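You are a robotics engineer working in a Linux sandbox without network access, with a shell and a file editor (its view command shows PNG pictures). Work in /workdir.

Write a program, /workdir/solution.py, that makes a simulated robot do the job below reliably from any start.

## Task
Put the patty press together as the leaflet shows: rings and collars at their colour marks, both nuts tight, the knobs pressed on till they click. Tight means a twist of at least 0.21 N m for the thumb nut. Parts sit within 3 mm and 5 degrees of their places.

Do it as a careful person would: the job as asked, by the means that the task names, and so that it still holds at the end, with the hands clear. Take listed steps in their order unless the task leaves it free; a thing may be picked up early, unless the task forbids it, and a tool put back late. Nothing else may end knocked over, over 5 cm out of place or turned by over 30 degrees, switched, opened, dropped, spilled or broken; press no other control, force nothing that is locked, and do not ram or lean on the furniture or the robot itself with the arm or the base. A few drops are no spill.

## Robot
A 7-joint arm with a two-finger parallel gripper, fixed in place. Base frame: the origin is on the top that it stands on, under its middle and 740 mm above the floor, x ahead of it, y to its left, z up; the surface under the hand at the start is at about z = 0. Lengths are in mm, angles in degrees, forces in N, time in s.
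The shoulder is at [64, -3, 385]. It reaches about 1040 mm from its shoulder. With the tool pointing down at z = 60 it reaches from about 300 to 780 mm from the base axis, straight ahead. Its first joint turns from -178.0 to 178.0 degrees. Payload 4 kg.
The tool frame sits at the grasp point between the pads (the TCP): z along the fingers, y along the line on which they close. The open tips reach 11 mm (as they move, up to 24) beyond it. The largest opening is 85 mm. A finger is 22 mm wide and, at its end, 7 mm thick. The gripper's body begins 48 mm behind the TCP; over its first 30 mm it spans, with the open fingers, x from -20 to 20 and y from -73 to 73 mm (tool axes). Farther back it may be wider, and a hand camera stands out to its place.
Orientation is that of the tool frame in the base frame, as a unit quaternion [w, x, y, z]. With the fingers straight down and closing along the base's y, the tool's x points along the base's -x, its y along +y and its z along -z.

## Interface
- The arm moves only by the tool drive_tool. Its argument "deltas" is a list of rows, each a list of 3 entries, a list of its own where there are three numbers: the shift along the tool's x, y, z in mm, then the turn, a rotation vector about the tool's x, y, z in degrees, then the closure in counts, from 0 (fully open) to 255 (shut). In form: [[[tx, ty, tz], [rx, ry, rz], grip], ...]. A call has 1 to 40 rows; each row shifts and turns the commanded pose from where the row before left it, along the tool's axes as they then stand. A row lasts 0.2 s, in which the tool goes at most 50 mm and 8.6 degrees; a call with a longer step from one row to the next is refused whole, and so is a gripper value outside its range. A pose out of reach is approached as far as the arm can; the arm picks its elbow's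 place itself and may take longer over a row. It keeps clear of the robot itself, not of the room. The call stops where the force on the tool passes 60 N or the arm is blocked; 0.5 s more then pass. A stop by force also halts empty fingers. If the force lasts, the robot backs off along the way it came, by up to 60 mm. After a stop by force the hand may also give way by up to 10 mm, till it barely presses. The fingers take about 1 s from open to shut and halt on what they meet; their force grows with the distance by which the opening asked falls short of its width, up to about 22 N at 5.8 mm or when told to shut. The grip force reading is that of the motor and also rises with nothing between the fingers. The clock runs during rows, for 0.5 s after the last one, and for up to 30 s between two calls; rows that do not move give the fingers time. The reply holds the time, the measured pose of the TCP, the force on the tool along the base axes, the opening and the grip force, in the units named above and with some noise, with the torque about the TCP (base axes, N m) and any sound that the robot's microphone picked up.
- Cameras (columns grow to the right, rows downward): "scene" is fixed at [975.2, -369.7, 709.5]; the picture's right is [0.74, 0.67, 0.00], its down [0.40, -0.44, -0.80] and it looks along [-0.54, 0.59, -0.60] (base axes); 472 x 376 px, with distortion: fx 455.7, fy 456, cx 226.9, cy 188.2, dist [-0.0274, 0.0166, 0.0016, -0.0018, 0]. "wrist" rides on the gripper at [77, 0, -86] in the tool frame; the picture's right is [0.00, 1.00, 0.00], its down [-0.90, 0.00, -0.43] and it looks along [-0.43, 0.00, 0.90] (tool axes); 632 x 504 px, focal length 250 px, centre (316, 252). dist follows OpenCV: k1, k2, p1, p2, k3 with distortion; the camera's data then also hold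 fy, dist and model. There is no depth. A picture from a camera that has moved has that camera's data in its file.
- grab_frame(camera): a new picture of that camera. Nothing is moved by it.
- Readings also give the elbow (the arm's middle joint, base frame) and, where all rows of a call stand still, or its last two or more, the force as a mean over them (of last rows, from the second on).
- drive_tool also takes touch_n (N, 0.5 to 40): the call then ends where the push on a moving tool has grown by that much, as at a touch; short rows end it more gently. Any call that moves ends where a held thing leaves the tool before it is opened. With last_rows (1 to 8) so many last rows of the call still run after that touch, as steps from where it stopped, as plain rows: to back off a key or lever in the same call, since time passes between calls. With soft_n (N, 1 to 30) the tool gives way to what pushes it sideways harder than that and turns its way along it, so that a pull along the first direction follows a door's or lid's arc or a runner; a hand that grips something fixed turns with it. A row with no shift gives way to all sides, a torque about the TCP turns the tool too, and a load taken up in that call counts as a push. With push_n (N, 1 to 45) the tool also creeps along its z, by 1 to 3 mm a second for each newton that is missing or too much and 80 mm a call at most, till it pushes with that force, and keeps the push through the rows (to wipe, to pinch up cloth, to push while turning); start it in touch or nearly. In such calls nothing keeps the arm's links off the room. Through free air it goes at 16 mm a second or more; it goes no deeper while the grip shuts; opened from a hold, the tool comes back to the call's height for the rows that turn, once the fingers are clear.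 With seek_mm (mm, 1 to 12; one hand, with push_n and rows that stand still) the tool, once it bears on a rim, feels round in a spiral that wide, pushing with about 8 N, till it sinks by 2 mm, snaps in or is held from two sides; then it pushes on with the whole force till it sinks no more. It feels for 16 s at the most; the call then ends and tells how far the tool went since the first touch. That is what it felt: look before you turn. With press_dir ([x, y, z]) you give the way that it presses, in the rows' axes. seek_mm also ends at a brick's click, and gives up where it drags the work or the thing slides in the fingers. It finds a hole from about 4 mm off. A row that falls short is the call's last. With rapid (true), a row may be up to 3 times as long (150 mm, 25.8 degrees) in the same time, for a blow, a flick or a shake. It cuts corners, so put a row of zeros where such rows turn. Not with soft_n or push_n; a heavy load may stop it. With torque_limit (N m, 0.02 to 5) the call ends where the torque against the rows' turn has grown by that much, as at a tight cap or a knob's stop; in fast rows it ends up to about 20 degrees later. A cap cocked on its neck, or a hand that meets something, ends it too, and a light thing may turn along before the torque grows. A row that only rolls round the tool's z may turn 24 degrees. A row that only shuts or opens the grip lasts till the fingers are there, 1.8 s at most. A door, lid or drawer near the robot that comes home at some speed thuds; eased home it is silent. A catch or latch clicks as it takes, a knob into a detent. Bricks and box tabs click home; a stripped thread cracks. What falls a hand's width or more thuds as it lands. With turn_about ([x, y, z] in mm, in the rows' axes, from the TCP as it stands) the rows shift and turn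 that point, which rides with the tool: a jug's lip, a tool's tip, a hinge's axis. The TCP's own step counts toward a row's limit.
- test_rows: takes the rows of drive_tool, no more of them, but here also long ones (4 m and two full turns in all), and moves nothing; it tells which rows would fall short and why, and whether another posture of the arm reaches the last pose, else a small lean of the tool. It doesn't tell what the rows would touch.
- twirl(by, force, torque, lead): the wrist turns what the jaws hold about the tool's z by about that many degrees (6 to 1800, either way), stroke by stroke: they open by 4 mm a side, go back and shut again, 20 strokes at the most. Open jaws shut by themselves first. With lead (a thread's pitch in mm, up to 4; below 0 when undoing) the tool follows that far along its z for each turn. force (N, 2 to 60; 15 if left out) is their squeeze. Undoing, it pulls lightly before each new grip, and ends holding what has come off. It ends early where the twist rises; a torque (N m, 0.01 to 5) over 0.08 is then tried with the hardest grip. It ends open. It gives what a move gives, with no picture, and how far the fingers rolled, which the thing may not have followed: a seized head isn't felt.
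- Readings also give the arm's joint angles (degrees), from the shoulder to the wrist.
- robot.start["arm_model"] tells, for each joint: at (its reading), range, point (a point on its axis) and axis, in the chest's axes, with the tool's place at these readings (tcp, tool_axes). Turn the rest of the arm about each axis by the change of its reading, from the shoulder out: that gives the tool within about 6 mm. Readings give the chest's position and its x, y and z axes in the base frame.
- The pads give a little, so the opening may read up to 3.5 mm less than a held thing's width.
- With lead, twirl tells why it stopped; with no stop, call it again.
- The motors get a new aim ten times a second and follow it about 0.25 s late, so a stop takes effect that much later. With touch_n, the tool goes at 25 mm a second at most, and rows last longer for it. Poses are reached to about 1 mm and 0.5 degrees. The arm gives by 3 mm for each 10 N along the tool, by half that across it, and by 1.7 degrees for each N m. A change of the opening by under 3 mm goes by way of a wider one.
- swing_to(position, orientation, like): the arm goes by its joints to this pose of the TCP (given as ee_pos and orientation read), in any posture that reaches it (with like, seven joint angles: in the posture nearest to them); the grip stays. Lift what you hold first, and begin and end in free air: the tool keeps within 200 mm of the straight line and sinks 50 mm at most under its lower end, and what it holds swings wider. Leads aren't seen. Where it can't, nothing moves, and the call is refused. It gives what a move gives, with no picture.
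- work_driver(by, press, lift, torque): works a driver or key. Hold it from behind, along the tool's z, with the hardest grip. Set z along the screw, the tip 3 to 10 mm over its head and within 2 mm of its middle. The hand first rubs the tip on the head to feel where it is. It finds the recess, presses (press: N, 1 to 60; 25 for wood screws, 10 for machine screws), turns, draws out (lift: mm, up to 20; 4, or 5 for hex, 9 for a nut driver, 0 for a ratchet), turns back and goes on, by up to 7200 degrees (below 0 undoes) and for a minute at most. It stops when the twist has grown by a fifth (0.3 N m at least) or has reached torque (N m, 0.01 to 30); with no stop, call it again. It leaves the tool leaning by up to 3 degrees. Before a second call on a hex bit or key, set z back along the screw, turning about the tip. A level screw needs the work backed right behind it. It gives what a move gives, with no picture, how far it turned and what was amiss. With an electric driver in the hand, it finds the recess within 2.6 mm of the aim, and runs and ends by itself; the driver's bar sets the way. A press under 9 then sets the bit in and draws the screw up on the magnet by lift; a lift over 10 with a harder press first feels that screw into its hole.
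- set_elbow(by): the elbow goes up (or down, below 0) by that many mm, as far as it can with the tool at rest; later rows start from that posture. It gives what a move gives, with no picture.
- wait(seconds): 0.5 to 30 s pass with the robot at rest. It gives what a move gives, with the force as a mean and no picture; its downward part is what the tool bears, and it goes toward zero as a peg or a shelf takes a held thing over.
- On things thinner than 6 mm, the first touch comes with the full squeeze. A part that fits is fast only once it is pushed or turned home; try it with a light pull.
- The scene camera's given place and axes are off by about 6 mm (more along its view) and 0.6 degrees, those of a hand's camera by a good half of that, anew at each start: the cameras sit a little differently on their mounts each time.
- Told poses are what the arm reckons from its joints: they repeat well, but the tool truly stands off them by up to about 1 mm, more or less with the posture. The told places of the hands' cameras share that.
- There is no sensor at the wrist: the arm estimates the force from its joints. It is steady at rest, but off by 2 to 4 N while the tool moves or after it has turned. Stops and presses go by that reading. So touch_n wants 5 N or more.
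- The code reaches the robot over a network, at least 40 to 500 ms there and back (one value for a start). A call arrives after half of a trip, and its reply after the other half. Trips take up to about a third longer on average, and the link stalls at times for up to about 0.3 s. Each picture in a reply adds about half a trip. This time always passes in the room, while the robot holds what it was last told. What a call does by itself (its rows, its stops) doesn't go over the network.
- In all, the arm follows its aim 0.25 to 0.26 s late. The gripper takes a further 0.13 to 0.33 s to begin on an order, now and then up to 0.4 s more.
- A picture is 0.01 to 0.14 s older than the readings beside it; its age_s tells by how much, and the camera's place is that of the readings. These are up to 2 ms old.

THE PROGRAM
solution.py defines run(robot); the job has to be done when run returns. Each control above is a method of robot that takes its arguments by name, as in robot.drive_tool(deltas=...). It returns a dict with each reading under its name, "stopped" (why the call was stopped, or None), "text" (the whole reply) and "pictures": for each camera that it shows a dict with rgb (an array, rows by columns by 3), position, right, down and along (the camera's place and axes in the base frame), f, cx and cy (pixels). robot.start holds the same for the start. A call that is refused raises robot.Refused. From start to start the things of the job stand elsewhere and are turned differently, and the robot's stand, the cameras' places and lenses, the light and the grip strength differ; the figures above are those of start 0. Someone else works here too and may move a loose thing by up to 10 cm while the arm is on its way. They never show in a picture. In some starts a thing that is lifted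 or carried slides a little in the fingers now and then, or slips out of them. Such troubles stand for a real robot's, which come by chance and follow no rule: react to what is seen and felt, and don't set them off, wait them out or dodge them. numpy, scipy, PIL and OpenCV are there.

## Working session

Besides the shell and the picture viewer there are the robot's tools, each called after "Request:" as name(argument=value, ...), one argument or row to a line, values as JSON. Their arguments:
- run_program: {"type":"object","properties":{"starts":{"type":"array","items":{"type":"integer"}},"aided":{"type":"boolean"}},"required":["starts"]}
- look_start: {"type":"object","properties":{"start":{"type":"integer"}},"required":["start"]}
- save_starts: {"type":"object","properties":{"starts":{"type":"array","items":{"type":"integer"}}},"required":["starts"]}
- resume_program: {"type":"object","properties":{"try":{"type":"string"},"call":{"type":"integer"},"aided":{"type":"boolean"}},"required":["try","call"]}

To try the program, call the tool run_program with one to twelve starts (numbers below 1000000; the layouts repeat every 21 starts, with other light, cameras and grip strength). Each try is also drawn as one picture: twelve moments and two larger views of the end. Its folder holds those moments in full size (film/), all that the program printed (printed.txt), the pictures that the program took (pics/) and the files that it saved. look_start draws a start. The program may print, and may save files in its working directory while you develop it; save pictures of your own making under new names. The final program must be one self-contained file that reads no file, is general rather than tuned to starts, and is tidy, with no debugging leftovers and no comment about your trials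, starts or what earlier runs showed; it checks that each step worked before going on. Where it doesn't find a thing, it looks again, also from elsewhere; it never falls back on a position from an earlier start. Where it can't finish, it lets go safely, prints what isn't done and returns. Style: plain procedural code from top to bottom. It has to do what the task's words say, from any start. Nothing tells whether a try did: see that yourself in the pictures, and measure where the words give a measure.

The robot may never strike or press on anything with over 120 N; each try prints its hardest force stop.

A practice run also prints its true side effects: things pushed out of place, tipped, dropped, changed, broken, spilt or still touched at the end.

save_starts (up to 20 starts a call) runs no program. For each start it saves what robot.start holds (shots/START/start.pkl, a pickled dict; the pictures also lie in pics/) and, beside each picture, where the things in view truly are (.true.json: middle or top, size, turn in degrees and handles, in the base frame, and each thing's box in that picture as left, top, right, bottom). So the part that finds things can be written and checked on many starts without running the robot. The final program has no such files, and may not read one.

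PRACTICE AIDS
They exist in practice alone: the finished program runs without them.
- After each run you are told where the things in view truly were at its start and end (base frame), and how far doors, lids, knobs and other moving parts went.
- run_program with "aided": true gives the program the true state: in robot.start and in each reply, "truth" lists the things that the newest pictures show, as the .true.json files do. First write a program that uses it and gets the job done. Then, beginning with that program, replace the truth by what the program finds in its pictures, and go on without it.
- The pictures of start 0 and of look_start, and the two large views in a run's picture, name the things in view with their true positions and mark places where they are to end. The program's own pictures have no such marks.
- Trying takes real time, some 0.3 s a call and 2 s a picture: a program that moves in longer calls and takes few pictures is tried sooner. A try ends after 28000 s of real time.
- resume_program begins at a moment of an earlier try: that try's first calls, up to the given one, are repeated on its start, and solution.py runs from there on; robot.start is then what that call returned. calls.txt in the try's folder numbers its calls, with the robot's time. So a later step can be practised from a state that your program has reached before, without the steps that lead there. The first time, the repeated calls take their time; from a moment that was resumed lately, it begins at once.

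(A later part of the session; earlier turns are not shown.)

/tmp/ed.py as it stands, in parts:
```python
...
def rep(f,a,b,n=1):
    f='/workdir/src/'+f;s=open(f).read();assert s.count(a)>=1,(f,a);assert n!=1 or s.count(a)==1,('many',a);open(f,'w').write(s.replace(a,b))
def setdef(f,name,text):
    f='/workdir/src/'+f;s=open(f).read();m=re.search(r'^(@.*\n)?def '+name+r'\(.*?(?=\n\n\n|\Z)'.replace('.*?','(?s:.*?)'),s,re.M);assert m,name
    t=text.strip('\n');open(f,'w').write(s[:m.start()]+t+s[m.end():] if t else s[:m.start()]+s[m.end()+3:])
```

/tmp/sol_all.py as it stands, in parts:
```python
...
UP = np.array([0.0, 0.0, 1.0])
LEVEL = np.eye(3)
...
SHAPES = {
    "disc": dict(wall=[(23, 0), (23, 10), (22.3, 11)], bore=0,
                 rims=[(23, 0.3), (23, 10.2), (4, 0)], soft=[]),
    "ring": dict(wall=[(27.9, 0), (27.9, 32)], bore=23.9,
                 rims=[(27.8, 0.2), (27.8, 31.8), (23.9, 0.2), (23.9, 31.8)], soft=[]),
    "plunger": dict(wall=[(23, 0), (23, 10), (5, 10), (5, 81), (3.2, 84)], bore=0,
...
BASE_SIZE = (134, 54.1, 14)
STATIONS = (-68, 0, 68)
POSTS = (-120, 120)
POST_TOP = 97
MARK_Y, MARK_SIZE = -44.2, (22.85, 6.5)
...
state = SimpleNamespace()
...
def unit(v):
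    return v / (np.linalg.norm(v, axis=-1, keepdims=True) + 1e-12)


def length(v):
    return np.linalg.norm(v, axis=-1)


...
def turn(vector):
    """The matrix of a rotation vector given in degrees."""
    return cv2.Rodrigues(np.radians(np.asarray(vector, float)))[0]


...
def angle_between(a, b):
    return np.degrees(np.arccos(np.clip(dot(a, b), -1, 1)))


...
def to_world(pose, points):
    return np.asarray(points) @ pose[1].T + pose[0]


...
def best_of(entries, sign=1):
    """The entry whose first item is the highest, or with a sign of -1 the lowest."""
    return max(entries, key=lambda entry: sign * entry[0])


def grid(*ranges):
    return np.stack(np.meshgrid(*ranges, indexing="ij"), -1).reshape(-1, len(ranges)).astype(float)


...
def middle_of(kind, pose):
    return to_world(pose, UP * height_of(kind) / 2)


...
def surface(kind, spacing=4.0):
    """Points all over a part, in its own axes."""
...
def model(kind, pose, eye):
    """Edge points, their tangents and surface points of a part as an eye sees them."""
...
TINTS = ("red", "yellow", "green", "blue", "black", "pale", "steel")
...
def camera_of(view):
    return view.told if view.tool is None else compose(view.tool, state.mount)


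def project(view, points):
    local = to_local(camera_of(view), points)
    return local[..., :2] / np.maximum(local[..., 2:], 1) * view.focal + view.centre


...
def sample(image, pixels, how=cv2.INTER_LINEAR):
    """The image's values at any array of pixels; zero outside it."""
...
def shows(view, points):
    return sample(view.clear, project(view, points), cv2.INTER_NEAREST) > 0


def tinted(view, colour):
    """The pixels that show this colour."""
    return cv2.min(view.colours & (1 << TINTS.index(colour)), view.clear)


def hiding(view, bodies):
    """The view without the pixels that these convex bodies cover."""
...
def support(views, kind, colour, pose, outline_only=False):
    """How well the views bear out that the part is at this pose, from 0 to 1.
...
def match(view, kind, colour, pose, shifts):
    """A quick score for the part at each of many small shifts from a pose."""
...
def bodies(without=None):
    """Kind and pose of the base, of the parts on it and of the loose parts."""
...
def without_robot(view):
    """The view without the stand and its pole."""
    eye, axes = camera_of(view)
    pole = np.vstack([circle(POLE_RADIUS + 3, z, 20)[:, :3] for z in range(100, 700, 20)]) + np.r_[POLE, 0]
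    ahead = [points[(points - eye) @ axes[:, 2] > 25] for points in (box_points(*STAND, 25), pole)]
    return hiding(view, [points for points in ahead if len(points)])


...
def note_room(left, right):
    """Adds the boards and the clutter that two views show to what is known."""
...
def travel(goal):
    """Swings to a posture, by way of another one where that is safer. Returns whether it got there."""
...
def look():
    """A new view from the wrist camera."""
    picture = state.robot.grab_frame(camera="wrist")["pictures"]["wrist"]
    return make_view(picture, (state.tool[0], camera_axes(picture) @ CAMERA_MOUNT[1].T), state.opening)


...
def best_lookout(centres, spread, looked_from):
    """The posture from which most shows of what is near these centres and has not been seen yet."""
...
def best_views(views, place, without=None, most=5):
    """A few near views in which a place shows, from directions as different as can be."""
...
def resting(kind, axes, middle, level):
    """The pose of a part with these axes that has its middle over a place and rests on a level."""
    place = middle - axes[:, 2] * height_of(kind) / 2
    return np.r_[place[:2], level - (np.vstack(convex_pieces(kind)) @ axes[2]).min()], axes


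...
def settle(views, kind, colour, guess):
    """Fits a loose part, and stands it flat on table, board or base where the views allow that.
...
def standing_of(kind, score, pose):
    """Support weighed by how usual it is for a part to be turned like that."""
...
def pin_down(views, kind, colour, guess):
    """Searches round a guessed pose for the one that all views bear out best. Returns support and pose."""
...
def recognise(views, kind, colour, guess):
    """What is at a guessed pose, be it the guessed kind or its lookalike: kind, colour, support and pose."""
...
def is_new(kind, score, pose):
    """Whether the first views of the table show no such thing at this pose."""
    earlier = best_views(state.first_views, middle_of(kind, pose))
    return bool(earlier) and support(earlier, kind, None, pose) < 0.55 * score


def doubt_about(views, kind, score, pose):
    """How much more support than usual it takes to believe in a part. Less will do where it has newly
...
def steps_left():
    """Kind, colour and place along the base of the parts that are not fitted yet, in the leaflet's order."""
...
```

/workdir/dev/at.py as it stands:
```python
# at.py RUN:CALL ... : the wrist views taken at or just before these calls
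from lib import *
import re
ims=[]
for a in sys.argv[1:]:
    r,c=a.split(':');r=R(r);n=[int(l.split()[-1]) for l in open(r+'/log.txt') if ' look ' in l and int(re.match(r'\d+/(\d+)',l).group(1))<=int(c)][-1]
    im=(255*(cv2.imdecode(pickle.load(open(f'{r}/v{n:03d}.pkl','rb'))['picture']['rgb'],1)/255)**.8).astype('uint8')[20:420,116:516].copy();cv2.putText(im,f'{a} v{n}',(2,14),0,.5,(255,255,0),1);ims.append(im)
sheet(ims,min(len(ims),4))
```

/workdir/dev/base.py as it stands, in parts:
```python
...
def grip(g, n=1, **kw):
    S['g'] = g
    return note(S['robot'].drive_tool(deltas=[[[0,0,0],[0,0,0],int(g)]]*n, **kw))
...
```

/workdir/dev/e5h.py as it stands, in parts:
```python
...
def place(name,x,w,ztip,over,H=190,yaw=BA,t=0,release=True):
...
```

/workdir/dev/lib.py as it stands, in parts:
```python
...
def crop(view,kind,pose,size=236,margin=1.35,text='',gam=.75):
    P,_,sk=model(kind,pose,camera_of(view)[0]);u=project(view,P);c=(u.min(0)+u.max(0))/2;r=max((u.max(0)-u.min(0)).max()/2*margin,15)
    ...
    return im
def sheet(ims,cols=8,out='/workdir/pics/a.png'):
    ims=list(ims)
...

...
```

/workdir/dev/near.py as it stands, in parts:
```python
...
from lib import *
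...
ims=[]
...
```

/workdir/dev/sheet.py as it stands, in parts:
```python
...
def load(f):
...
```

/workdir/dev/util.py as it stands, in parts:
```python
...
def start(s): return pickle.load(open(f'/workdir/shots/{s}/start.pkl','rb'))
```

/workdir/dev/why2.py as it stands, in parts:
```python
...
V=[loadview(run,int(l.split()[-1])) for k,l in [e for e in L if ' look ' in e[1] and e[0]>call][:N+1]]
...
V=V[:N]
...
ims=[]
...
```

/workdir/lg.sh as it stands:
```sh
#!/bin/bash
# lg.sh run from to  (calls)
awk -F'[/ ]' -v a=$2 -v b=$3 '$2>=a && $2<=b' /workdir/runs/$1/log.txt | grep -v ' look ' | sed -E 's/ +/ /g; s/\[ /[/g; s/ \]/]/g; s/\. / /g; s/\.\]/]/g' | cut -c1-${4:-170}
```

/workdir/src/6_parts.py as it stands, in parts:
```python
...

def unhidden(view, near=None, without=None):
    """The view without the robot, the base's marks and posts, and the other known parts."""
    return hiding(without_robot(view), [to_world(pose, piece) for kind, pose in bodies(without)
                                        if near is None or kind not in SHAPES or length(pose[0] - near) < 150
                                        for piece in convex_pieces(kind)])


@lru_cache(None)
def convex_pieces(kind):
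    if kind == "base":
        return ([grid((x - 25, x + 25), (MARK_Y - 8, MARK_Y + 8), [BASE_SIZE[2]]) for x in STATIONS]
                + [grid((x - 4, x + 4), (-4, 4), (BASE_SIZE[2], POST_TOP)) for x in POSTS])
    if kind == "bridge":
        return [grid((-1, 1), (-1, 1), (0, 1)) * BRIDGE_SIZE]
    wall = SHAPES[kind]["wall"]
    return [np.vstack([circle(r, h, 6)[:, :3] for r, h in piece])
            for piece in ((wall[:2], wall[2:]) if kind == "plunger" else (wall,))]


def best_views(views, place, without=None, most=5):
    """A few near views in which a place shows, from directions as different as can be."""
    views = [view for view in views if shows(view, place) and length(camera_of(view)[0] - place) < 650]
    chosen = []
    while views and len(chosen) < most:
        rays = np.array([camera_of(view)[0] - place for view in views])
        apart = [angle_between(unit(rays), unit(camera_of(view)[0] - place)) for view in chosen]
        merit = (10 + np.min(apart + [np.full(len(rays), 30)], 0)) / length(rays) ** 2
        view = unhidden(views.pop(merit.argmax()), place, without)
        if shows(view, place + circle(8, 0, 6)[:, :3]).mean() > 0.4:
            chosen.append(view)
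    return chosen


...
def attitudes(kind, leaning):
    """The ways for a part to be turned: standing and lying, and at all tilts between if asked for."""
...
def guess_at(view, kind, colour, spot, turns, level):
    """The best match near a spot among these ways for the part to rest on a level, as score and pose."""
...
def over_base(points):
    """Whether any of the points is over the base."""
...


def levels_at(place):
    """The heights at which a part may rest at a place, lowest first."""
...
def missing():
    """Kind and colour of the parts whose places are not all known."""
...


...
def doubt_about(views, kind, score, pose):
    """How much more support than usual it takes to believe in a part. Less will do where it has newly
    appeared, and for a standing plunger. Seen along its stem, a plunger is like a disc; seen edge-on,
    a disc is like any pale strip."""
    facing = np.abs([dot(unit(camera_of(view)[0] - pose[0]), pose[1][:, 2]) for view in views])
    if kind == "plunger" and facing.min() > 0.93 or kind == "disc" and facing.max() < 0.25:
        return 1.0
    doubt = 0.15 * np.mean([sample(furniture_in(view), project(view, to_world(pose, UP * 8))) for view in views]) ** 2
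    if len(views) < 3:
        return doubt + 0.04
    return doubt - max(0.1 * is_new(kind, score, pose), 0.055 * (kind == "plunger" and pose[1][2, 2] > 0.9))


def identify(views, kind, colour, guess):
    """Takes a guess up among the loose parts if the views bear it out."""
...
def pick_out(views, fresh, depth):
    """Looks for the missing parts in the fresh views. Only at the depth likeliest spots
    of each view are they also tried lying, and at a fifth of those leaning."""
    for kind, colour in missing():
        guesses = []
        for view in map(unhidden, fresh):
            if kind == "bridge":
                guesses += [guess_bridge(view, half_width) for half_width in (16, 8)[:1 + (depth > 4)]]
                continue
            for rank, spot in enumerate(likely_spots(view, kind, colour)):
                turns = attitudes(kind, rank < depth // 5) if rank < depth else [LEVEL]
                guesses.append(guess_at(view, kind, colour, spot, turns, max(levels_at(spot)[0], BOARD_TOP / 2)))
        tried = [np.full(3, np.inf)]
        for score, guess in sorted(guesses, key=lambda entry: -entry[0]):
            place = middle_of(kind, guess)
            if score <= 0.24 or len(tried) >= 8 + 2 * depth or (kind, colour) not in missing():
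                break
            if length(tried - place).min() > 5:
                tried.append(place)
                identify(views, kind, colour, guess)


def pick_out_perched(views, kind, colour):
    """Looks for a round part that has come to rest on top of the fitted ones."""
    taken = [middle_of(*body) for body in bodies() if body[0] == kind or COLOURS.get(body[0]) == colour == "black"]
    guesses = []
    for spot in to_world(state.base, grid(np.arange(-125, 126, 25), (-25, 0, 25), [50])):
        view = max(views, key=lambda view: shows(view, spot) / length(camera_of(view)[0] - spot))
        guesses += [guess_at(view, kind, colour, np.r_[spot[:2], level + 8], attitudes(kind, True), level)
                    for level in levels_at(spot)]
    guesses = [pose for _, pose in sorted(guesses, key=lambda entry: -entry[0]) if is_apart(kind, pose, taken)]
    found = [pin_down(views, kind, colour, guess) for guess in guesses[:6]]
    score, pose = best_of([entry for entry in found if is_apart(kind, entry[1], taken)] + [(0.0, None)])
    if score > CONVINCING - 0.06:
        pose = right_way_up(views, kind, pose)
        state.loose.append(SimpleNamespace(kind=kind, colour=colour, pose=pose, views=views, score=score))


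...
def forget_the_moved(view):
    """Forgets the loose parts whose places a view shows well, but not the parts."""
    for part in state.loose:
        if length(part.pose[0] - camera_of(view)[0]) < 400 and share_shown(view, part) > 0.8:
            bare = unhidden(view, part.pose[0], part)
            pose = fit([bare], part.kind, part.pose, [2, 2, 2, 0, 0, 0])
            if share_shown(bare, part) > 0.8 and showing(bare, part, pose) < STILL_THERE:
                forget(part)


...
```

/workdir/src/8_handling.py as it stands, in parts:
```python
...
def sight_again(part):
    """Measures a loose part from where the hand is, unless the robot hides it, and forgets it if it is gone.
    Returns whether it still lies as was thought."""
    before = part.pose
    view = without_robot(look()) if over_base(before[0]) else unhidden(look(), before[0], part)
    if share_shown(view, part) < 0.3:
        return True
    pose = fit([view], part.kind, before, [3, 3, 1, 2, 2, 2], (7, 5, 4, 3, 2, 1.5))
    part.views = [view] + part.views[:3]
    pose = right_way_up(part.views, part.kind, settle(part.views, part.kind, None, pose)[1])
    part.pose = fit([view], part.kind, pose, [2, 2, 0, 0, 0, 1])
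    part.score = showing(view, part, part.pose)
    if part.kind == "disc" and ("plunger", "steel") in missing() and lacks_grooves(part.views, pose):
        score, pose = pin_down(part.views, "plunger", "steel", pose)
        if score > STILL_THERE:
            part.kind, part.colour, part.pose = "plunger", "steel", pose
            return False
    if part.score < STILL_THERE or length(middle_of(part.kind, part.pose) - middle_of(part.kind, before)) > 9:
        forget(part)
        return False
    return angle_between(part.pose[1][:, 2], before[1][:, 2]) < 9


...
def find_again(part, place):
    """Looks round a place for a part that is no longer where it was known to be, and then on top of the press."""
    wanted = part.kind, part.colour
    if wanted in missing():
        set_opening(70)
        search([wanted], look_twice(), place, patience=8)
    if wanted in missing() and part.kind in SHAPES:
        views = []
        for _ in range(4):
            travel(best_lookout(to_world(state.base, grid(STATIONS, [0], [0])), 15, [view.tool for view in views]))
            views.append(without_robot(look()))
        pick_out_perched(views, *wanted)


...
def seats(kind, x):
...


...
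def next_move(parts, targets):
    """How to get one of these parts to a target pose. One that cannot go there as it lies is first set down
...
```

View /workdir/pics/a.png

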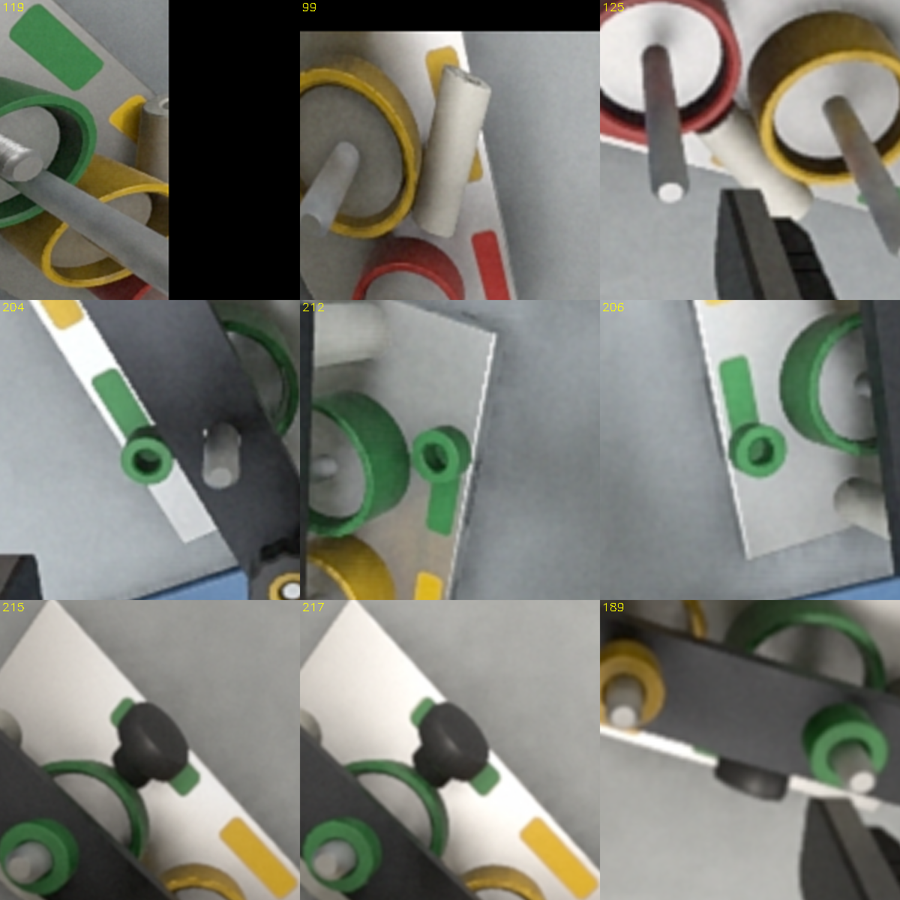

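```bash
cd /workdir/dev && cp -r ../src /tmp/src_031 && python - <<'E'
from ed import *
setdef('6_parts.py','unhidden','''
def unhidden(view, near=None, without=None):
    """The view without the robot, the posts and the other known parts, and with the base's marks bleached."""
    eye = camera_of(view)[0]
    view = hiding(without_robot(view), [to_world(pose, piece) for kind, pose in bodies(without)
                                        if near is None or interferes(kind, pose, near, eye)
                                        for piece in convex_pieces(kind)])
    for colour, x in zip(state.marks, STATIONS):
        mark = to_world(state.base, grid((x - 25, x + 25), (MARK_Y - 8, MARK_Y + 8), [BASE_SIZE[2]]))
        view.colours = view.colours & ~((1 - hiding(view, [mark]).clear) << TINTS.index(colour))
    return view


def interferes(kind, pose, place, eye):
    """Whether a known thing may be mixed up with what is at a place. Amid the press, only what covers it counts."""
    if not over_base(place):
        return kind not in SHAPES or length(pose[0] - place) < 150
    points, ray = to_world(pose, surface(kind)) - place, unit(eye - place)
    return ((points @ ray > 3) & (length(np.cross(points, ray)) < 9)).any()
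''')
rep('6_parts.py','''        return ([grid((x - 25, x + 25), (MARK_Y - 8, MARK_Y + 8), [BASE_SIZE[2]]) for x in STATIONS]
                + [grid((x - 4, x + 4), (-4, 4), (BASE_SIZE[2], POST_TOP)) for x in POSTS])''','''        return [grid((x - 4, x + 4), (-4, 4), (BASE_SIZE[2], POST_TOP)) for x in POSTS]''')
rep('8_handling.py','''    view = without_robot(look()) if over_base(before[0]) else unhidden(look(), before[0], part)''','''    view = unhidden(look(), middle_of(part.kind, before), part)''')
rep('6_parts.py','''bare = unhidden(view, part.pose[0], part)''','''bare = unhidden(view, middle_of(part.kind, part.pose), part)''')
E
export OMP_NUM_THREADS=1 OPENBLAS_NUM_THREADS=1
(N=18 python replay.py 031_start261 595 collar p;  N=18 python replay.py 031_start254 262 sleeve p) > /tmp/o1 2>&1 & N=18 python replay.py 031_start263 565 knob p; wait; cat /tmp/o1; cat t31.py
```

```text
missing [('knob', 'black')] views [189, 190, 191, 192, 193, 194, 195, 196, 197, 198, 199, 200, 201, 202, 203, 204, 205, 206]
[4] 3s []
knob [407.76 333.38  22.16] 63.5 0.64
(np.float64(17.414821160064704), 24, 30.5, np.float64(0.0009186703616971573))
rss 289
missing [('collar', 'green')] views [204, 205, 206, 207, 208, 209, 210, 211, 212, 213, 214, 215, 216, 217, 218, 219, 220, 221]
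ran out
[18] 4s [('collar', 'green')]
rss 295
missing [('sleeve', 'pale')] views [95, 96, 97, 98, 99, 100, 101, 102, 103, 104, 105, 106, 107, 108, 109, 110, 111, 112]
ran out
[18] 36s [('sleeve', 'pale')]
rss 312
# t31.py RUN CALL kind colour out : perched search on the 4 later views that show the base best
import sys
sys.argv[5:5]=['0','0','0','24']
exec(open('why2.py').read().split('ims=[]')[0].replace('for a,b in zip(V[::2],V[1::2]): note_room(a,b)',''))
B=to_world(state.base,grid(np.arange(-120,121,30),(-30,0,30),[40]))
W=sorted([without_robot(v) for v in V[::2]],key=lambda v:-shows(v,B).mean()**2/length(camera_of(v)[0]-state.base[0]))[:4]
n=len(state.loose);t=time.time();pick_out_perched(W,kind,col);print(sys.argv[1],kind,[w.n for w in W],round(time.time()-t),'s')
if len(state.loose)>n:
    p=state.loose[-1];print(middle_of(kind,p.pose),angle_between(p.pose[1][:,2],UP),p.score);sheet([crop(w,kind,p.pose,200) for w in W],4,sys.argv[9])
    m=next_move([p],seats(kind,steps_left()[0][2]));print(m and (m.cost,m.grip.lean,m.targets[0][0]))
```

```bash
cd /workdir/dev; export OMP_NUM_THREADS=1 OPENBLAS_NUM_THREADS=1
python why2.py 031_start261 595 collar green 533 -69 21 18 /tmp/p1.png > /tmp/o1 2>&1 & python why2.py 031_start254 262 sleeve pale 454 -6 24 18 /tmp/p2.png; wait; cat /tmp/o1; cd ..; ./lg.sh 031_start254 290 305 120; ./lg.sh 031_start254 364 365 200;  ./lg.sh 031_start254 385 388 200
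```

```text
96 shows True ranks [22, 64] [0.26 0.21]
   [99, 96, 98, 102, 106] 0.12 outline 0.12 nocol 0.17 [446.54  -8.6   43.  ] 0.0 standing 0.12 sleeve 0.12 furn 0.0 new False
98 shows True ranks [12, 17, 35, 42] [0.3  0.32 0.2  0.29]
   [99, 96, 98, 102, 106] 0.05 outline 0.05 nocol 0.57 [454.1   -4.88  23.71] 90.0 standing 0.05 sleeve 0.05 furn 0.0 new False
100 shows True ranks [13, 17, 55] [0.25 0.35 0.37]
   [99, 96, 98, 102, 106] 0.10 outline 0.10 nocol 0.58 [454.09  -4.86  23.73] 90.0 standing 0.10 sleeve 0.1 furn 0.0 new False
102 shows True ranks [13, 23, 38] [0.21 0.26 0.28]
   [99, 96, 98, 106, 102] 0.12 outline 0.12 nocol 0.17 [443.13  -5.58  43.  ] 0.0 standing 0.12 sleeve 0.12 furn 0.0 new False
104 shows False ranks [] []
106 shows True ranks [0, 10, 18] [0.16 0.26 0.25]
   [99, 96, 98, 102, 106] 0.12 outline 0.12 nocol 0.16 [444.38  -8.05  43.  ] 0.0 standing 0.12 sleeve 0.12 furn 0.0 new False
108 shows False ranks [] []
110 shows False ranks [] []
112 shows False ranks [] []
205 shows False ranks [] []
207 shows True ranks [] []
209 shows True ranks [] []
211 shows True ranks [] []
213 shows True ranks [] []
215 shows False ranks [] []
217 shows False ranks [] []
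219 shows False ranks [] []
221 shows False ranks [] []
568/291 swing [236 211 192] [16 28 -29 126 2 39 -50] dq 1 w 70.0
572/292 swing [136 361 211] [27 29 -42 130 -13 16 1] dq 1 w 70.0
574/294 drive [164.5 338.1 193.9] F [-0.8 -2.2 0.3] w 70.0 j [20 6] 
579/296 swing [382 -255 216] [-19 29 1 116 40 41 18] dq 1 w 70.0
580/298 drive [361 -222 203.1] F [0.8 2.1 0] w 70.0 j [-14 10] 
580/299 searched [('sleeve', 'pale')] bridge [743.2 -282.4 20.2] t0.0 s0.76 collar [584.8 -326.3 8] t0.0 s0.76
580/299 !! search16['sleeve']
600/300 swing [433 -105 207] [-49 44 -26 97 -7 63 -24] dq 3 w 70.0
604/302 swing [482 -6 217] [-6 35 -17 99 22 58 17] dq 0 w 70.0
607/304 swing [529 -98 264] [-12 36 -16 88 25 66 18] dq 1 w 70.0
743/364 searched [] collar [584.8 -326.3 8] t0.0 s0.76 sleeve [127.2 -97.2 10.1] t45.7 s0.42
743/364 !! search16
743/364 !! nomove
777/365 swing [261 -89 206] [-20 23 2 128 2 48 -82] dq 1 w 32.5
810/385 searched [] collar [584.8 -326.3 8] t0.0 s0.76 sleeve [487.3 245.7 9.6] t82.5 s0.52
810/385 !! search8
810/385 pick sleeve [487.3 245.7 9.6] t82.5 s0.52 cost 89 lean 55 w 20 to [410 -110 3] 0.0
834/386 swing [433 265 181] [39 39 -18 139 130 48 -44] dq 1 w 70.3
834/387 sight False sleeve [488.5 247.5 8] t81.6 s0.18 d [1.3 1.7 -1.6]
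834/387 !! pickfail sleeve
836/388 drive [432.5 263.9 185.6] F [-2.3 2.7 -4.3] w 70.3 j [39 -44] 
```

```bash
cd /workdir/dev; cat > t44.py <<'E'
import sys
exec(open('why2.py').read().split('ims=[]')[0])
tilt=float(sys.argv[9]);ims=[]
W=best_views(V,c)
s,p=pin_down(W,kind,col,resting(kind,turn(UP*float(sys.argv[10]))@turn([0,tilt,0]),c,14));print(s,middle_of(kind,p),angle_between(p[1][:,2],UP),is_new(kind,s,p))
if kind=='sleeve': s,p=best_of([settle(W,kind,None,resting(kind,turn(UP*h)@turn([0,90,0]),c,14)) for h in range(0,180,10)])
for w in W:
    sk=model(kind,p,camera_of(w)[0])[2];sk=sk[shows(w,sk)]
    print(w.n,round(support([w],kind,None,p),2),np.mean(sample(tinted(w,col),project(w,sk))).round(2),len(sk))
    for u in (w,unhidden([v for v in V if v.n==w.n][0])):
        x=SimpleNamespace(**vars(u));x.smooth=(u.smooth*(0.3+0.3*u.clear+.4*tinted(u,col))[...,None]).astype('int16');ims.append(crop(x,kind,p,140,2,text=str(w.n)))
sheet(ims,10,sys.argv[11])
E
export OMP_NUM_THREADS=1 OPENBLAS_NUM_THREADS=1
python t44.py 031_start261 595 collar green 533 -69 21 18 0 0 /tmp/p1.png > /tmp/o1 2>&1 & python t44.py 031_start254 262 sleeve pale 454 -6 24 18 90 100 /tmp/p2.png; wait; cat /tmp/o1; cat > vs.py <<'E'
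from PIL import Image;import numpy as np,sys
I=[np.array(Image.open(f'/tmp/p{k}.png')) for k in sys.argv[1]];w=max(i.shape[1] for i in I)
Image.fromarray(np.vstack([np.pad(i,((0,0),(0,w-i.shape[1]),(0,0))) for i in I])).save('/workdir/pics/a.png')
E
python vs.py 12
```

```text
0.26459025536849545 [454.09  -4.85  23.71] 89.52437178234752 True
99 0.61 0.94 36
96 0.52 0.79 29
98 0.67 1.0 25
102 0.61 0.96 27
106 0.55 0.72 36
0.10652524226762165 [533.08 -68.14  21.  ] 4.829673078902934e-06 False
204 0.74 0.26 19
213 0.69 0.11 27
207 0.65 0.08 25
210 0.76 0.0 27
212 0.71 0.15 27
```

View /workdir/pics/a.png

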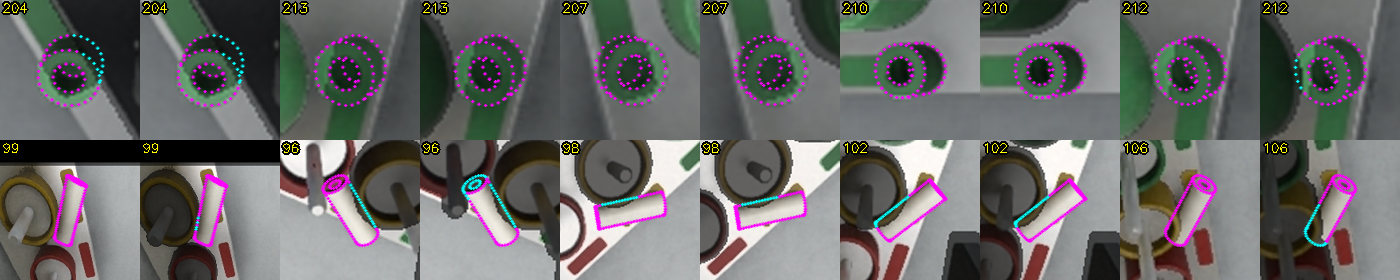

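```bash
cd /workdir/dev && python - <<'E'
from ed import *
setdef('6_parts.py','interferes','')
setdef('6_parts.py','unhidden','''
def unhidden(view, near=None, without=None):
    """The view without the robot, the posts and the other known parts. On the press, what is lower than near stays."""
    pieces = [to_world(pose, piece) for kind, pose in bodies(without) for piece in convex_pieces(kind)
              if near is None or kind not in SHAPES or length(pose[0] - near) < 150]
    level = near[2] if near is not None and over_base(near) else -np.inf
    return hiding(without_robot(view), [piece for piece in pieces if piece[:, 2].max() > level])


def without_marks(view):
    """The view with the base's marks bleached, so that they are not taken for parts."""
    colours = view.colours
    for colour, x in zip(state.marks, STATIONS):
        mark = to_world(state.base, grid((x - 25, x + 25), (MARK_Y - 8, MARK_Y + 8), [BASE_SIZE[2]]))
        colours = colours & ~((1 - hiding(view, [mark]).clear) << TINTS.index(colour))
    return SimpleNamespace(**{**vars(view), "colours": colours})
''')
rep('6_parts.py','''    for kind, colour in missing():
        guesses = []
        for view in map(unhidden, fresh):
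''','''    fresh = [without_marks(view) for view in fresh]
    for kind, colour in missing():
        guesses = []
        for view in map(unhidden, fresh):
''')
setdef('6_parts.py','is_apart','')
setdef('6_parts.py','pick_out_perched','''
def pick_out_perched(views, kind, colour):
    """Looks for a round part that has come to rest on the base or on top of the fitted ones."""
    guesses = []
    for spot in to_world(state.base, grid(np.arange(-125, 126, 25), np.arange(-44, 45, 22), [0])):
        for level in levels_at(spot):
            place = np.r_[spot[:2], level + 8]
            guesses += [guess_at(view, kind, colour, place, attitudes(kind, True), level)
                        for view in best_views(views, place, 2)]
    for _, guess in sorted(guesses, key=lambda entry: -entry[0])[:10]:
        if (kind, colour) in missing():
            identify(views, kind, colour, guess)
''')
rep('6_parts.py','def best_views(views, place, without=None, most=5):','def best_views(views, place, most=5):')
rep('6_parts.py','unhidden(views.pop(merit.argmax()), place, without)','unhidden(views.pop(merit.argmax()), place)')
rep('6_parts.py','''    if kind == "plunger" and facing.min() > 0.93 or kind == "disc" and facing.max() < 0.25:
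''','''    known = any(length(middle_of(kind, pose) - middle_of(*body)) < 10 for body in bodies() if body[0] == kind)
    if known or kind == "plunger" and facing.min() > 0.93 or kind == "disc" and facing.max() < 0.25:
''')
rep('8_handling.py','''        for _ in range(4):
            travel(best_lookout(to_world(state.base, grid(STATIONS, [0], [0])), 15, [view.tool for view in views]))
            views.append(without_robot(look()))
''','''        for y in (-MARK_Y, MARK_Y) * 3:
            travel(best_lookout(to_world(state.base, grid(STATIONS, [y], [0])), 15, [view.tool for view in views]))
            views.append(look())
''')
E
grep -n 'best_views(' ../src/*.py | cut -c1-140
cat > t31.py <<'E'
# t31.py RUN CALL kind colour out : perched search on the 6 later views that show the base best
import sys
sys.argv[5:5]=['0','0','0','24']
exec(open('why2.py').read().split('ims=[]')[0].replace('for a,b in zip(V[::2],V[1::2]): note_room(a,b)',''))
B=to_world(state.base,grid(np.arange(-120,121,30),(-30,0,30),[40]))
W=sorted(V[:18:2]+V[18:22],key=lambda v:-shows(without_robot(v),B).mean()**2/length(camera_of(v)[0]-state.base[0]))[:6]
n=len(state.loose);t=time.time();pick_out_perched(W,kind,col);print(sys.argv[1],kind,col,(kind,col) in missing(),[w.n for w in W],round(time.time()-t),'s',end=' ')
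if len(state.loose)>n:
    p=state.loose[-1];print(middle_of(kind,p.pose),angle_between(p.pose[1][:,2],UP).round(),round(p.score,2),len(p.views),end=' ');sheet([crop(w,kind,p.pose,140) for w in p.views],5,sys.argv[9])
    m=next_move([p],seats(kind,steps_left()[0][2]));print(m and (round(m.cost),m.grip.lean,m.targets[0][0]),end='')
print()
E
grep -h -E 'DROP|== PUT' ../runs/023_start117/log.txt | tail -2;  grep -E 'DROP|== PUT' ../runs/031_start{252,256,257,266,271,272,262}/log.txt | grep -B1 -E 'DROP (collar|knob|nut)' | grep -v '^--' | sed 's/.*start//; s/.log.txt//' | cut -c1-50 | paste - -
```

```text
../src/6_parts.py:37:def best_views(views, place, most=5):
../src/6_parts.py:273:    earlier = best_views(state.first_views, middle_of(kind, pose))
../src/6_parts.py:293:    views = best_views(views, to_world(guess, UP * 8))
../src/6_parts.py:334:                        for view in best_views(views, place, 2)]
1068/554 == PUT collar green 68 cpu 135
1096/565 !! DROP collar
252:763/409 == PUT nut black -120 cpu 143	252:780/419 !! DROP nut
252:1109/544 == PUT collar green 68 cpu 151	252:1124/554 !! DROP collar
256:754/396 == PUT collar yellow 0 cpu 76	256:768/406 !! DROP collar
256:872/493 == PUT knob black 68 cpu 85	256:888/503 !! DROP knob
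257:933/459 == PUT collar yellow 0 cpu 114	257:950/469 !! DROP collar
266:1018/500 == PUT collar green 68 cpu 111	266:1035/510 !! DROP collar
271:1247/632 == PUT collar green 68 cpu 155	271:1267/642 !! DROP collar
271:1325/683 == PUT knob black 0 cpu 162	271:1344/693 !! DROP knob
272:1240/544 == PUT knob black 0 cpu 166	272:1260/554 !! DROP knob
272:1415/619 == PUT knob black 68 cpu 217	272:1437/629 !! DROP knob
262:1279/667 == PUT knob black -68 cpu 259	262:1296/677 !! DROP knob
```

```bash
cd /workdir/dev; export OMP_NUM_THREADS=1 OPENBLAS_NUM_THREADS=1; rm -f /tmp/p?.png
cat > perch.txt <<'E'
031_start261 595 collar green /tmp/p1.png
031_start254 262 sleeve pale /tmp/p2.png
023_start117 568 collar green /tmp/p3.png
031_start263 565 knob black /tmp/p4.png
031_start257 472 collar yellow /tmp/p5.png
031_start262 680 knob black /tmp/p6.png
031_start272 557 knob black /tmp/p7.png
031_start267 271 plunger steel /tmp/p8.png
031_start262 250 plunger steel /tmp/p9.png
030_start249 180 plunger steel /tmp/pa.png
031_start262 99 disc pale /tmp/pb.png
031_start267 651 nut black /tmp/pc.png
E
xargs -P2 -L1 python t31.py < perch.txt
```

```text
031_start261 collar green False [204, 225, 223, 208, 222, 212] 4 s [532.92 -68.32  21.  ] 0.0 0.77 5 (10, 0, array([548.68, -24.67,  82.  ]))
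023_start117 collar green False [170, 172, 174, 191, 190, 180] 4 s [ 78.1  358.76  89.  ] 0.0 0.69 3 (9, 0, array([ 53.24, 365.  ,  82.  ]))
031_start254 sleeve pale False [114, 116, 113, 101, 95, 97] 23 s [454.54  -4.34  24.43] 88.0 0.61 5 (63, 55, array([ 410., -110.,    3.]))
031_start263 knob black False [189, 208, 195, 191, 193, 205] 14 s [405.15 322.36  28.18] 65.0 0.63 3 (18, 24, array([339.62, 369.7 ,  98.  ]))
031_start257 collar yellow True [160, 162, 168, 164, 166, 170] 5 s 
031_start262 knob black True [242, 244, 261, 260, 263, 262] 16 s 
031_start272 knob black False [191, 211, 193, 212, 199, 209] 14 s [370.68 302.48  94.65] 0.0 0.69 5 (3, 0, array([335.2 , 305.43,  98.  ]))
031_start262 plunger steel True [115, 114, 102, 117, 100, 116] 19 s 
031_start267 plunger steel True [112, 92, 111, 98, 113, 110] 23 s 
031_start262 disc pale True [40, 38, 52, 42, 59, 46] 12 s 
030_start249 plunger steel True [87, 67, 71, 69, 85, 86] 22 s 
031_start267 nut black True [267, 247, 266, 268, 253, 249] 14 s 
```

```bash
cd /workdir; ./lg.sh 031_start267 62 71 190; ./lg.sh 031_start267 671 679 170 | grep -E 'searched|pick |sight';  ./lg.sh 031_start267 734 734 170; echo; ./lg.sh 031_start257 470 905 170 | grep -E 'searched \[\]|pick |sight|thud' | sed -E 's/searched.*s0\.[0-9]+ (collar)/found \1/'; grep -o 'thumb nut[^;]*' runs/031_start267/*.txt | head -3
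```

```text
125/62 swing [126 382 256] [68 18 -1 119 -23 39 -162] dq 1 w 70.4
125/62 REFUSED swing_to it found no way there; nothing moved {'position': [40.25509533832282, 345.94165365396015, 242.9663906527013], 'orientation': [-0.06321754031831657, -0.627910950494022
126/63 swing [82 364 250] [74 17 0 122 -25 38 -159] dq 0 w 70.0
126/63 REFUSED swing_to it found no way there; nothing moved {'position': [40.25509533832282, 345.94165365396015, 242.9663906527013], 'orientation': [-0.06321754031831657, -0.627910950494022
128/64 swing [127 261 175] [72 24 7 133 -20 30 -162] dq 1 w 70.4
128/64 REFUSED swing_to it found no way there; nothing moved {'position': [40.25509533832282, 345.94165365396015, 242.9663906527013], 'orientation': [-0.06321754031831657, -0.627910950494022
129/65 swing [180 316 217] [66 18 3 128 -16 28 -162] dq 1 w 70.4
129/65 REFUSED swing_to it found no way there; nothing moved {'position': [40.25509533832282, 345.94165365396015, 242.9663906527013], 'orientation': [-0.06321754031831657, -0.627910950494022
130/66 swing [153 336 251] [64 12 0 130 -24 28 -162] dq 2 w 70.4
130/66 REFUSED swing_to it found no way there; nothing moved {'position': [40.25509533832282, 345.94165365396015, 242.9663906527013], 'orientation': [-0.06321754031831657, -0.627910950494022
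132/67 swing [57 303 229] [75 18 2 128 -27 40 -156] dq 0 w 70.0
132/67 REFUSED swing_to it found no way there; nothing moved {'position': [40.25509533832282, 345.94165365396015, 242.9663906527013], 'orientation': [-0.06321754031831657, -0.627910950494022
133/68 swing [51 305 219] [76 20 2 129 -29 39 -159] dq 1 w 70.0
133/68 REFUSED swing_to it found no way there; nothing moved {'position': [40.25509533832282, 345.94165365396015, 242.9663906527013], 'orientation': [-0.06321754031831657, -0.627910950494022
133/68 !! travelfail
134/70 drive [86.6 292.1 207.6] F [-2.1 0.9 -0.3] w 70.0 j [69 -151] 
134/71 searched [] disc [-277.8 183.5 0] t0.0 s0.77 disc [-145.7 399.9 19] t180.0 s0.78
134/71 !! search4
134/71 undisturbed True 0
134/71 pick disc [318.7 142.2 -0] t0.0 s0.80 cost 9 lean 0 w 46 to [167 305 14] 0.0
1361/671 searched [] nut [498.9 339.1 0] t0.0 s0.77 nut [228.5 405.7 14.8] t91.4 s0.53
1361/671 pick nut [498.9 339.1 0] t0.0 s0.77 cost 11 lean 0 w 29.3 to [114.3 304.8 89.6] 0.0
1372/674 sight False nut [497.8 339.6 0] t0.0 s0.15 d [-1.1 0.5 0]
1374/678 searched [] nut [228.5 405.7 14.8] t91.4 s0.53 nut [489.7 343.5 8] t0.0 s0.69
1374/678 pick nut [489.7 343.5 8] t0.0 s0.69 cost 5 lean 0 w 29.3 to [114.3 304.8 89.6] 0.0
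1522/734 searched [] knob [523.3 225 8] t0.0 s0.75 nut [228.2 405.3 14.9] t92.6 s0.70
1522/734 !! search2
1522/734 !! nomove

994/500 found collar [919.6 215.3 13.9] t57.5 s0.57
994/500 pick collar [919.6 215.3 13.9] t57.5 s0.57 cost 27 lean 77 w 22 to [365.5 220 10.1] 40.0
999/502 sight True collar [930.7 218 22.2] t123.4 s0.36 d [-0.4 -0.1 0.8]
1002/504 sight False collar [929.8 217.5 23.4] t126.3 s0.28 d [-0.9 -0.4 1.2]
1033/525 found collar [933.2 117.9 10.1] t58.9 s0.57
1033/525 pick collar [933.2 117.9 10.1] t58.9 s0.57 cost 96 lean 90 w 14 to [363.9 220 12.5] 60.0
1051/527 sight False collar [943.5 121.4 18.7] t120.6 s0.23 d [-1.6 1.7 1.4]
1292/640 found collar [929.1 248.6 15] t70.5 s0.57
1292/640 pick collar [929.1 248.6 15] t70.5 s0.57 cost 54 lean 65 w 22 to [365.5 220 10.1] 40.0
1307/642 sight True collar [927.6 248.1 15.6] t71.1 s0.34 d [-1.6 -0.5 0.6]
1313/644 sight False collar [927.4 248.2 13.2] t71.1 s0.19 d [-0.2 0.1 -2.4]
1528/763 found collar [921.8 241.5 7.1] t47.8 s0.58
1780/896 found collar [916.7 245.3 11.9] t56.6 s0.58
1780/896 pick collar [916.7 245.3 11.9] t56.6 s0.58 cost 74 lean 77 w 22 to [365.5 220 10.1] 40.0
1797/899 sight True collar [928.7 245.2 16.9] t126.1 s0.52 d [0.5 -1.4 -2.7]
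1802/901 sight True collar [922.7 247.3 16.5] t133.8 s0.31 d [-6.1 2.1 -0.3]
```

```bash
cd /workdir; grep -m1 REFUSED runs/031_start267/log.txt | grep -o "'like.*" | sed -E 's/(\.[0-9])[0-9]+/\1/g'; grep -c REFUSED runs/0{29,30,31}*/log.txt | grep -v ':0'; grep -E 'passed|blocked|60' runs/031_start267/log.txt | grep -E 'stopped|force' | grep -v 'changed by' | cut -c1-220; python - <<'E'
import pickle,glob,re,numpy as np
d=pickle.load(open(sorted(glob.glob('shots/*/start.pkl'))[0],'rb'));print([j['range'] for j in d['arm_model']['joints']] if 'joints' in d['arm_model'] else d['arm_model'].keys())
J=np.array([re.findall(r'\[(.*?)\]',l)[1].split() for f in glob.glob('runs/0[23][0-9]*/log.txt') for l in open(f) if ' swing [' in l],float);print(len(J),J.min(0),J.max(0),np.sort(J[:,6])[:30])
E
cd dev; python near.py 031_start267 228 405 247 262 90
```

```text
'like': [78.7, 16.7, -3.0e-15, 125.4, -27.7, 37.0, -157.7]}
runs/029_start225/log.txt:2
runs/031_start252/log.txt:1
runs/031_start256/log.txt:1
runs/031_start257/log.txt:24
runs/031_start267/log.txt:24
657/341   drive [235.  317.2 164.2] F [ 5.1 -4.6 -1.3] w 10.0 j [65. 56.] stopped in row 5: the force on the tool passed its limit at 62 N (the   
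dict_keys(['at', 'range', 'point', 'axis', 'slides', 'tcp', 'tool_axes'])
6895 [-155.    6.  -90.   11. -147. -102. -167.] [ 98.  79. 130. 146. 161. 111. 169.] [-167. -167. -166. -166. -165. -165. -165. -164. -164. -164. -164. -164.
 -163. -163. -163. -163. -163. -162. -162. -162. -162. -162. -162. -162.
 -162. -162. -161. -161. -160. -160.]
```

View /workdir/pics/a.png

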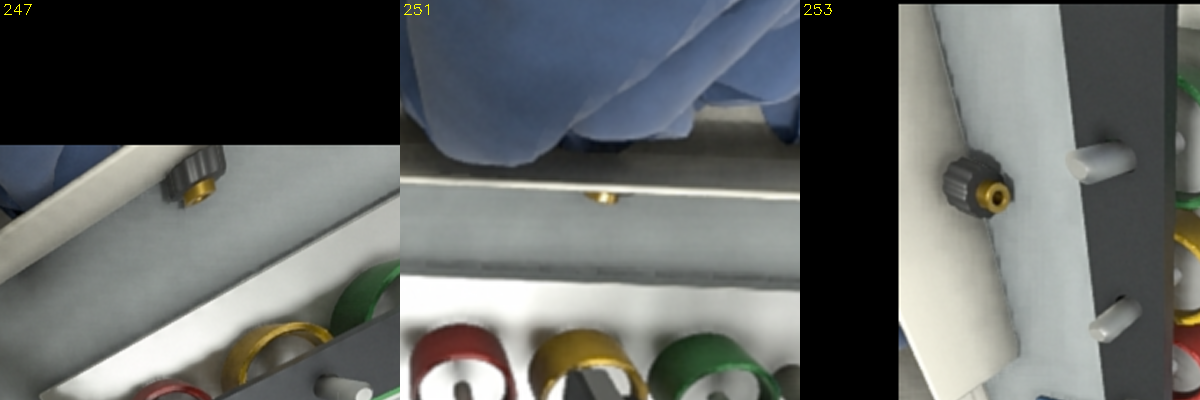

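```bash
cd /workdir; ./lg.sh 031_start267 256 272 150 | grep -v drive; ./lg.sh 031_start267 318 350 170 | grep -v swing;  grep -m1 REFUSED runs/031_start257/log.txt | sed -E 's/(\.[0-9])[0-9]+/\1/g' | cut -c1-260; grep -B1 REFUSED runs/031_start257/log.txt | sed -E 's/(\.[0-9])[0-9]+/\1/g' | tail -2| cut -c1-260; python -c "
import pickle,glob
d=pickle.load(open(sorted(glob.glob('shots/*/start.pkl'))[0],'rb'));print(d['arm_model']['range'])"; cd dev; python at.py 031_start267:271 031_start267:321 031_start267:340
```

```text
445/258 base True d [-0 0.2] 0.02
445/258 fitted True plunger [-67.5 0.6 25] t0.0 s0.71
445/258 == PUT plunger steel 0 cpu 78
445/258 pick plunger [191.4 202.3 -0] t0.0 s0.64 cost 5 lean 7 w 10 to [234.3 305.1 25] 0.0
450/259 swing [193 203 227] [25 17 -32 131 7 41 142] dq 1 w 22.0
450/260 sight True plunger [192.1 202.7 0] t0.0 s0.77 d [0.6 0.4 0]
452/262 sight True plunger [192.4 203.3 0] t0.0 s0.65 d [0.3 0.6 0]
459/267 swing [225 279 228] [35 24 -27 118 9 46 138] dq 1 w 10.0
462/268 !! DROP plunger
463/269 swing [235 306 227] [40 27 -24 113 9 49 140] dq 1 w 0.0
463/269 !! insertfail
463/269 foot [233.9 304.8 145.2] 0.2
465/271 base True d [-0.1 -0.1] -0.11
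465/271 fitted False plunger [-0.7 0.1 25] t0.0 s0.10
465/271 !! notfitted plunger
615/321 base True d [0.2 -0] 0.10
618/323 base True d [0 -0.2] -0.12
622/325 base True d [-0.4 0.3] 0.05
624/327 base True d [0.4 0.4] 0.01
627/329 base True d [-0.3 -0.2] 0.03
627/329 undisturbed True 5
627/329 !! disturbed False 5
627/329 pick plunger [-267.5 381 0] t0.0 s0.67 cost 14 lean 7 w 10 to [234.1 305.3 25] 0.0
641/331 sight True plunger [-267.2 381.2 0] t0.0 s0.68 d [0.3 0.2 0]
643/332 drive [-266.5 380.2 119.2] F [-2.9 3.9 1.2] w 22.4 j [94 127] 
643/333 sight True plunger [-267.4 380.9 0] t0.0 s0.62 d [-0.2 -0.2 0]
646/334 drive [-265.9 380 82.4] F [0.4 -2.2 -0.3] w 22.4 j [95 124] 
647/335 drive [-265.8 379.9 82.3] F [0.1 0.7 -0.3] w 10.0 j [95 124] 
649/337 drive [-265.2 379.2 227.6] F [-0.1 -0.3 -0.7] w 10.0 j [91 135] 
655/340 held True plunger [8.1 0.3 81.9] t173.0 s0.63 was 0.63 d [-0 0.1 -0]
655/340 base True d [-0.1 -0.2] 0.05
657/341 drive [235 317.2 164.2] F [5.1 -4.6 -1.3] w 10.0 j [65 56] stopped in row 5: the force on the tool passed its limit at 62 N (the 
657/341 !! insertfail
657/341 foot [236.6 316.3 81.9] 0.2
658/342 drive [234.3 317 228.4] F [4.7 -4.7 -2.9] w 10.0 j [63 59] 
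660/344 held False plunger [-18 0.2 73.4] t164.1 s0.27 was 0.63 d [-26.1 -0.1 -8.6]
660/344 !! slid plunger [-26.1 -0.1 -8.6]
666/346 held False plunger [-18.6 0.3 73.4] t164.1 s0.27 was 0.27 d [-0.6 0.1 -0]
668/347 drive [321 168.7 93.2] F [2.3 -5 -3.4] w 10.0 j [5 119] 
671/348 drive [320.9 168.4 69.3] F [1.1 -0.6 0] w 10.0 j [5 119] 
672/349 drive [320.8 168.4 69.2] F [-0.6 -0.5 -0.5] w 22.0 j [5 119] 
672/349 !! setdown True
674/350 drive [321.2 168.2 172.3] F [0.6 0.8 0.5] w 22.0 j [2 118] 
1890/948   REFUSED swing_to it found no way there; nothing moved {'position': [173.4, 51.7, 287.6], 'orientation': [-0.0, -0.5, 0.8, 0.1], 'like': [78.9, 34.9, 122.6, 142.2, -30.0, 78.3, -46.6]}
1916/962   swing [182. 140. 308.] [ 87  36 120 140 -36  91 -45] dq 6   w 69.9
1916/962   REFUSED swing_to it found no way there; nothing moved {'position': [173.4, 51.7, 287.6], 'orientation': [-0.0, -0.5, 0.8, 0.1], 'like': [78.9, 34.9, 122.6, 142.2, -30.0, 78.3, -46.6]}
[[-175.0, 175.0], [-126.0, 126.0], [-175.0, 175.0], [2.0, 145.0], [-175.0, 175.0], [-117.0, 117.0], [-175.0, 175.0]]
```

View /workdir/pics/a.png

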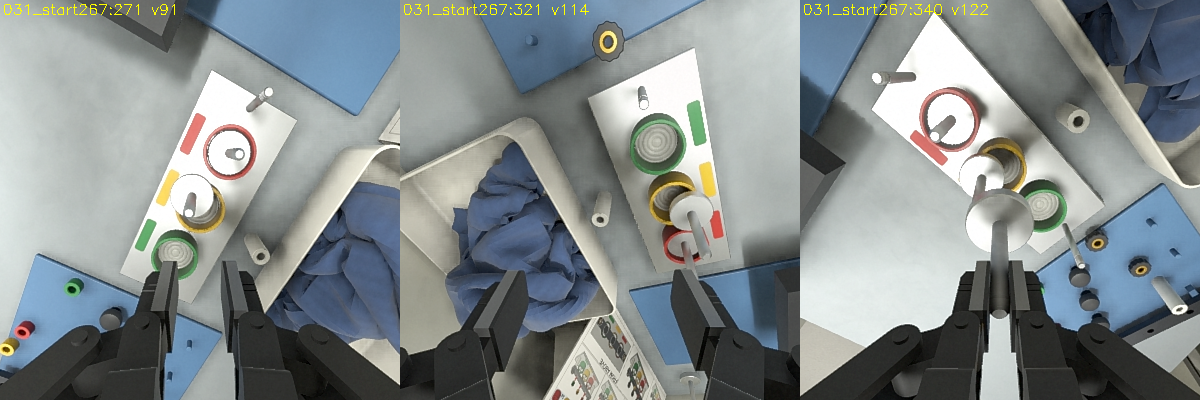

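```bash
cd /workdir/dev; cat > t45.py <<'E'
import sys
exec(open('t31.py').read().split('n=len(state.loose)')[0])
import lib
ims=[]
def ident(views,kind,colour,guess):
    X=best_views(views,to_world(guess,UP*8));k,c,s,p=recognise(X,kind,colour,guess)
    print(guess[0],angle_between(guess[1][:,2],UP).round(),'->',k,p[0],angle_between(p[1][:,2],UP).round(),f's {s:.2f} outline {support(X,k,c,p,True):.2f} standing {standing_of(k,s,p):.2f} doubt {doubt_about(X,k,s,p):.2f}',len(X))
lib.identify=ident
pick_out_perched(W,kind,col)
c=np.array(sys.argv[10:13],float);X=best_views(W,c+UP*8)
s,p=pin_down(X,kind,col,(c,LEVEL));print(s,p[0],angle_between(p[1][:,2],UP),standing_of(kind,s,p),doubt_about(X,kind,s,p),[round(float(match(w,kind,col,p,np.zeros((1,3)))[0]),2) for w in X])
sheet([crop(w,kind,p,200) for w in X],5)
E
python t45.py 031_start267 271 plunger steel x 228 283 46
```

```text
[302.68 311.84  53.49] 19.0 -> plunger [303.35 304.36  14.  ] 0.0 s 0.26 outline 0.39 standing 0.26 doubt -0.10 5
[301.64 311.85  53.49] 19.0 -> plunger [303.3  304.35  14.  ] 0.0 s 0.26 outline 0.39 standing 0.26 doubt -0.10 5
[299.87 309.46  53.49] 19.0 -> plunger [302.37 304.46  14.  ] 0.0 s 0.21 outline 0.38 standing 0.21 doubt -0.10 5
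[306.28 307.24  53.49] 19.0 -> plunger [303.35 304.32  14.  ] 0.0 s 0.27 outline 0.39 standing 0.27 doubt -0.10 5
[301.76 306.24  49.99] 10.0 -> plunger [303.28 304.34  14.  ] 0.0 s 0.25 outline 0.39 standing 0.25 doubt -0.10 5
[169.52 298.09  49.99] 10.0 -> plunger [167.31 305.98  28.17] 10.0 s 0.16 outline 0.46 standing 0.15 doubt 1.00 5
[301.24 304.5   49.99] 10.0 -> plunger [302.12 304.57  14.  ] 0.0 s 0.22 outline 0.37 standing 0.22 doubt -0.10 5
[165.66 298.68  49.99] 10.0 -> plunger [166.66 306.06  27.63] 6.0 s 0.18 outline 0.49 standing 0.15 doubt 1.00 5
[237.07 303.2   49.99] 10.0 -> plunger [233.15 304.17  14.  ] 0.0 s 0.24 outline 0.24 standing 0.24 doubt -0.10 5
[166.66 306.15  53.49] 19.0 -> plunger [165.49 308.89  18.1 ] 16.0 s 0.22 outline 0.66 standing 0.21 doubt 1.00 1
0.6651180600786184 [223.33 289.95  46.86] 8.099607985145754e-06 0.6651089018461825 -0.1 [0.45, 0.39, 0.55, 0.46, 0.45]
```

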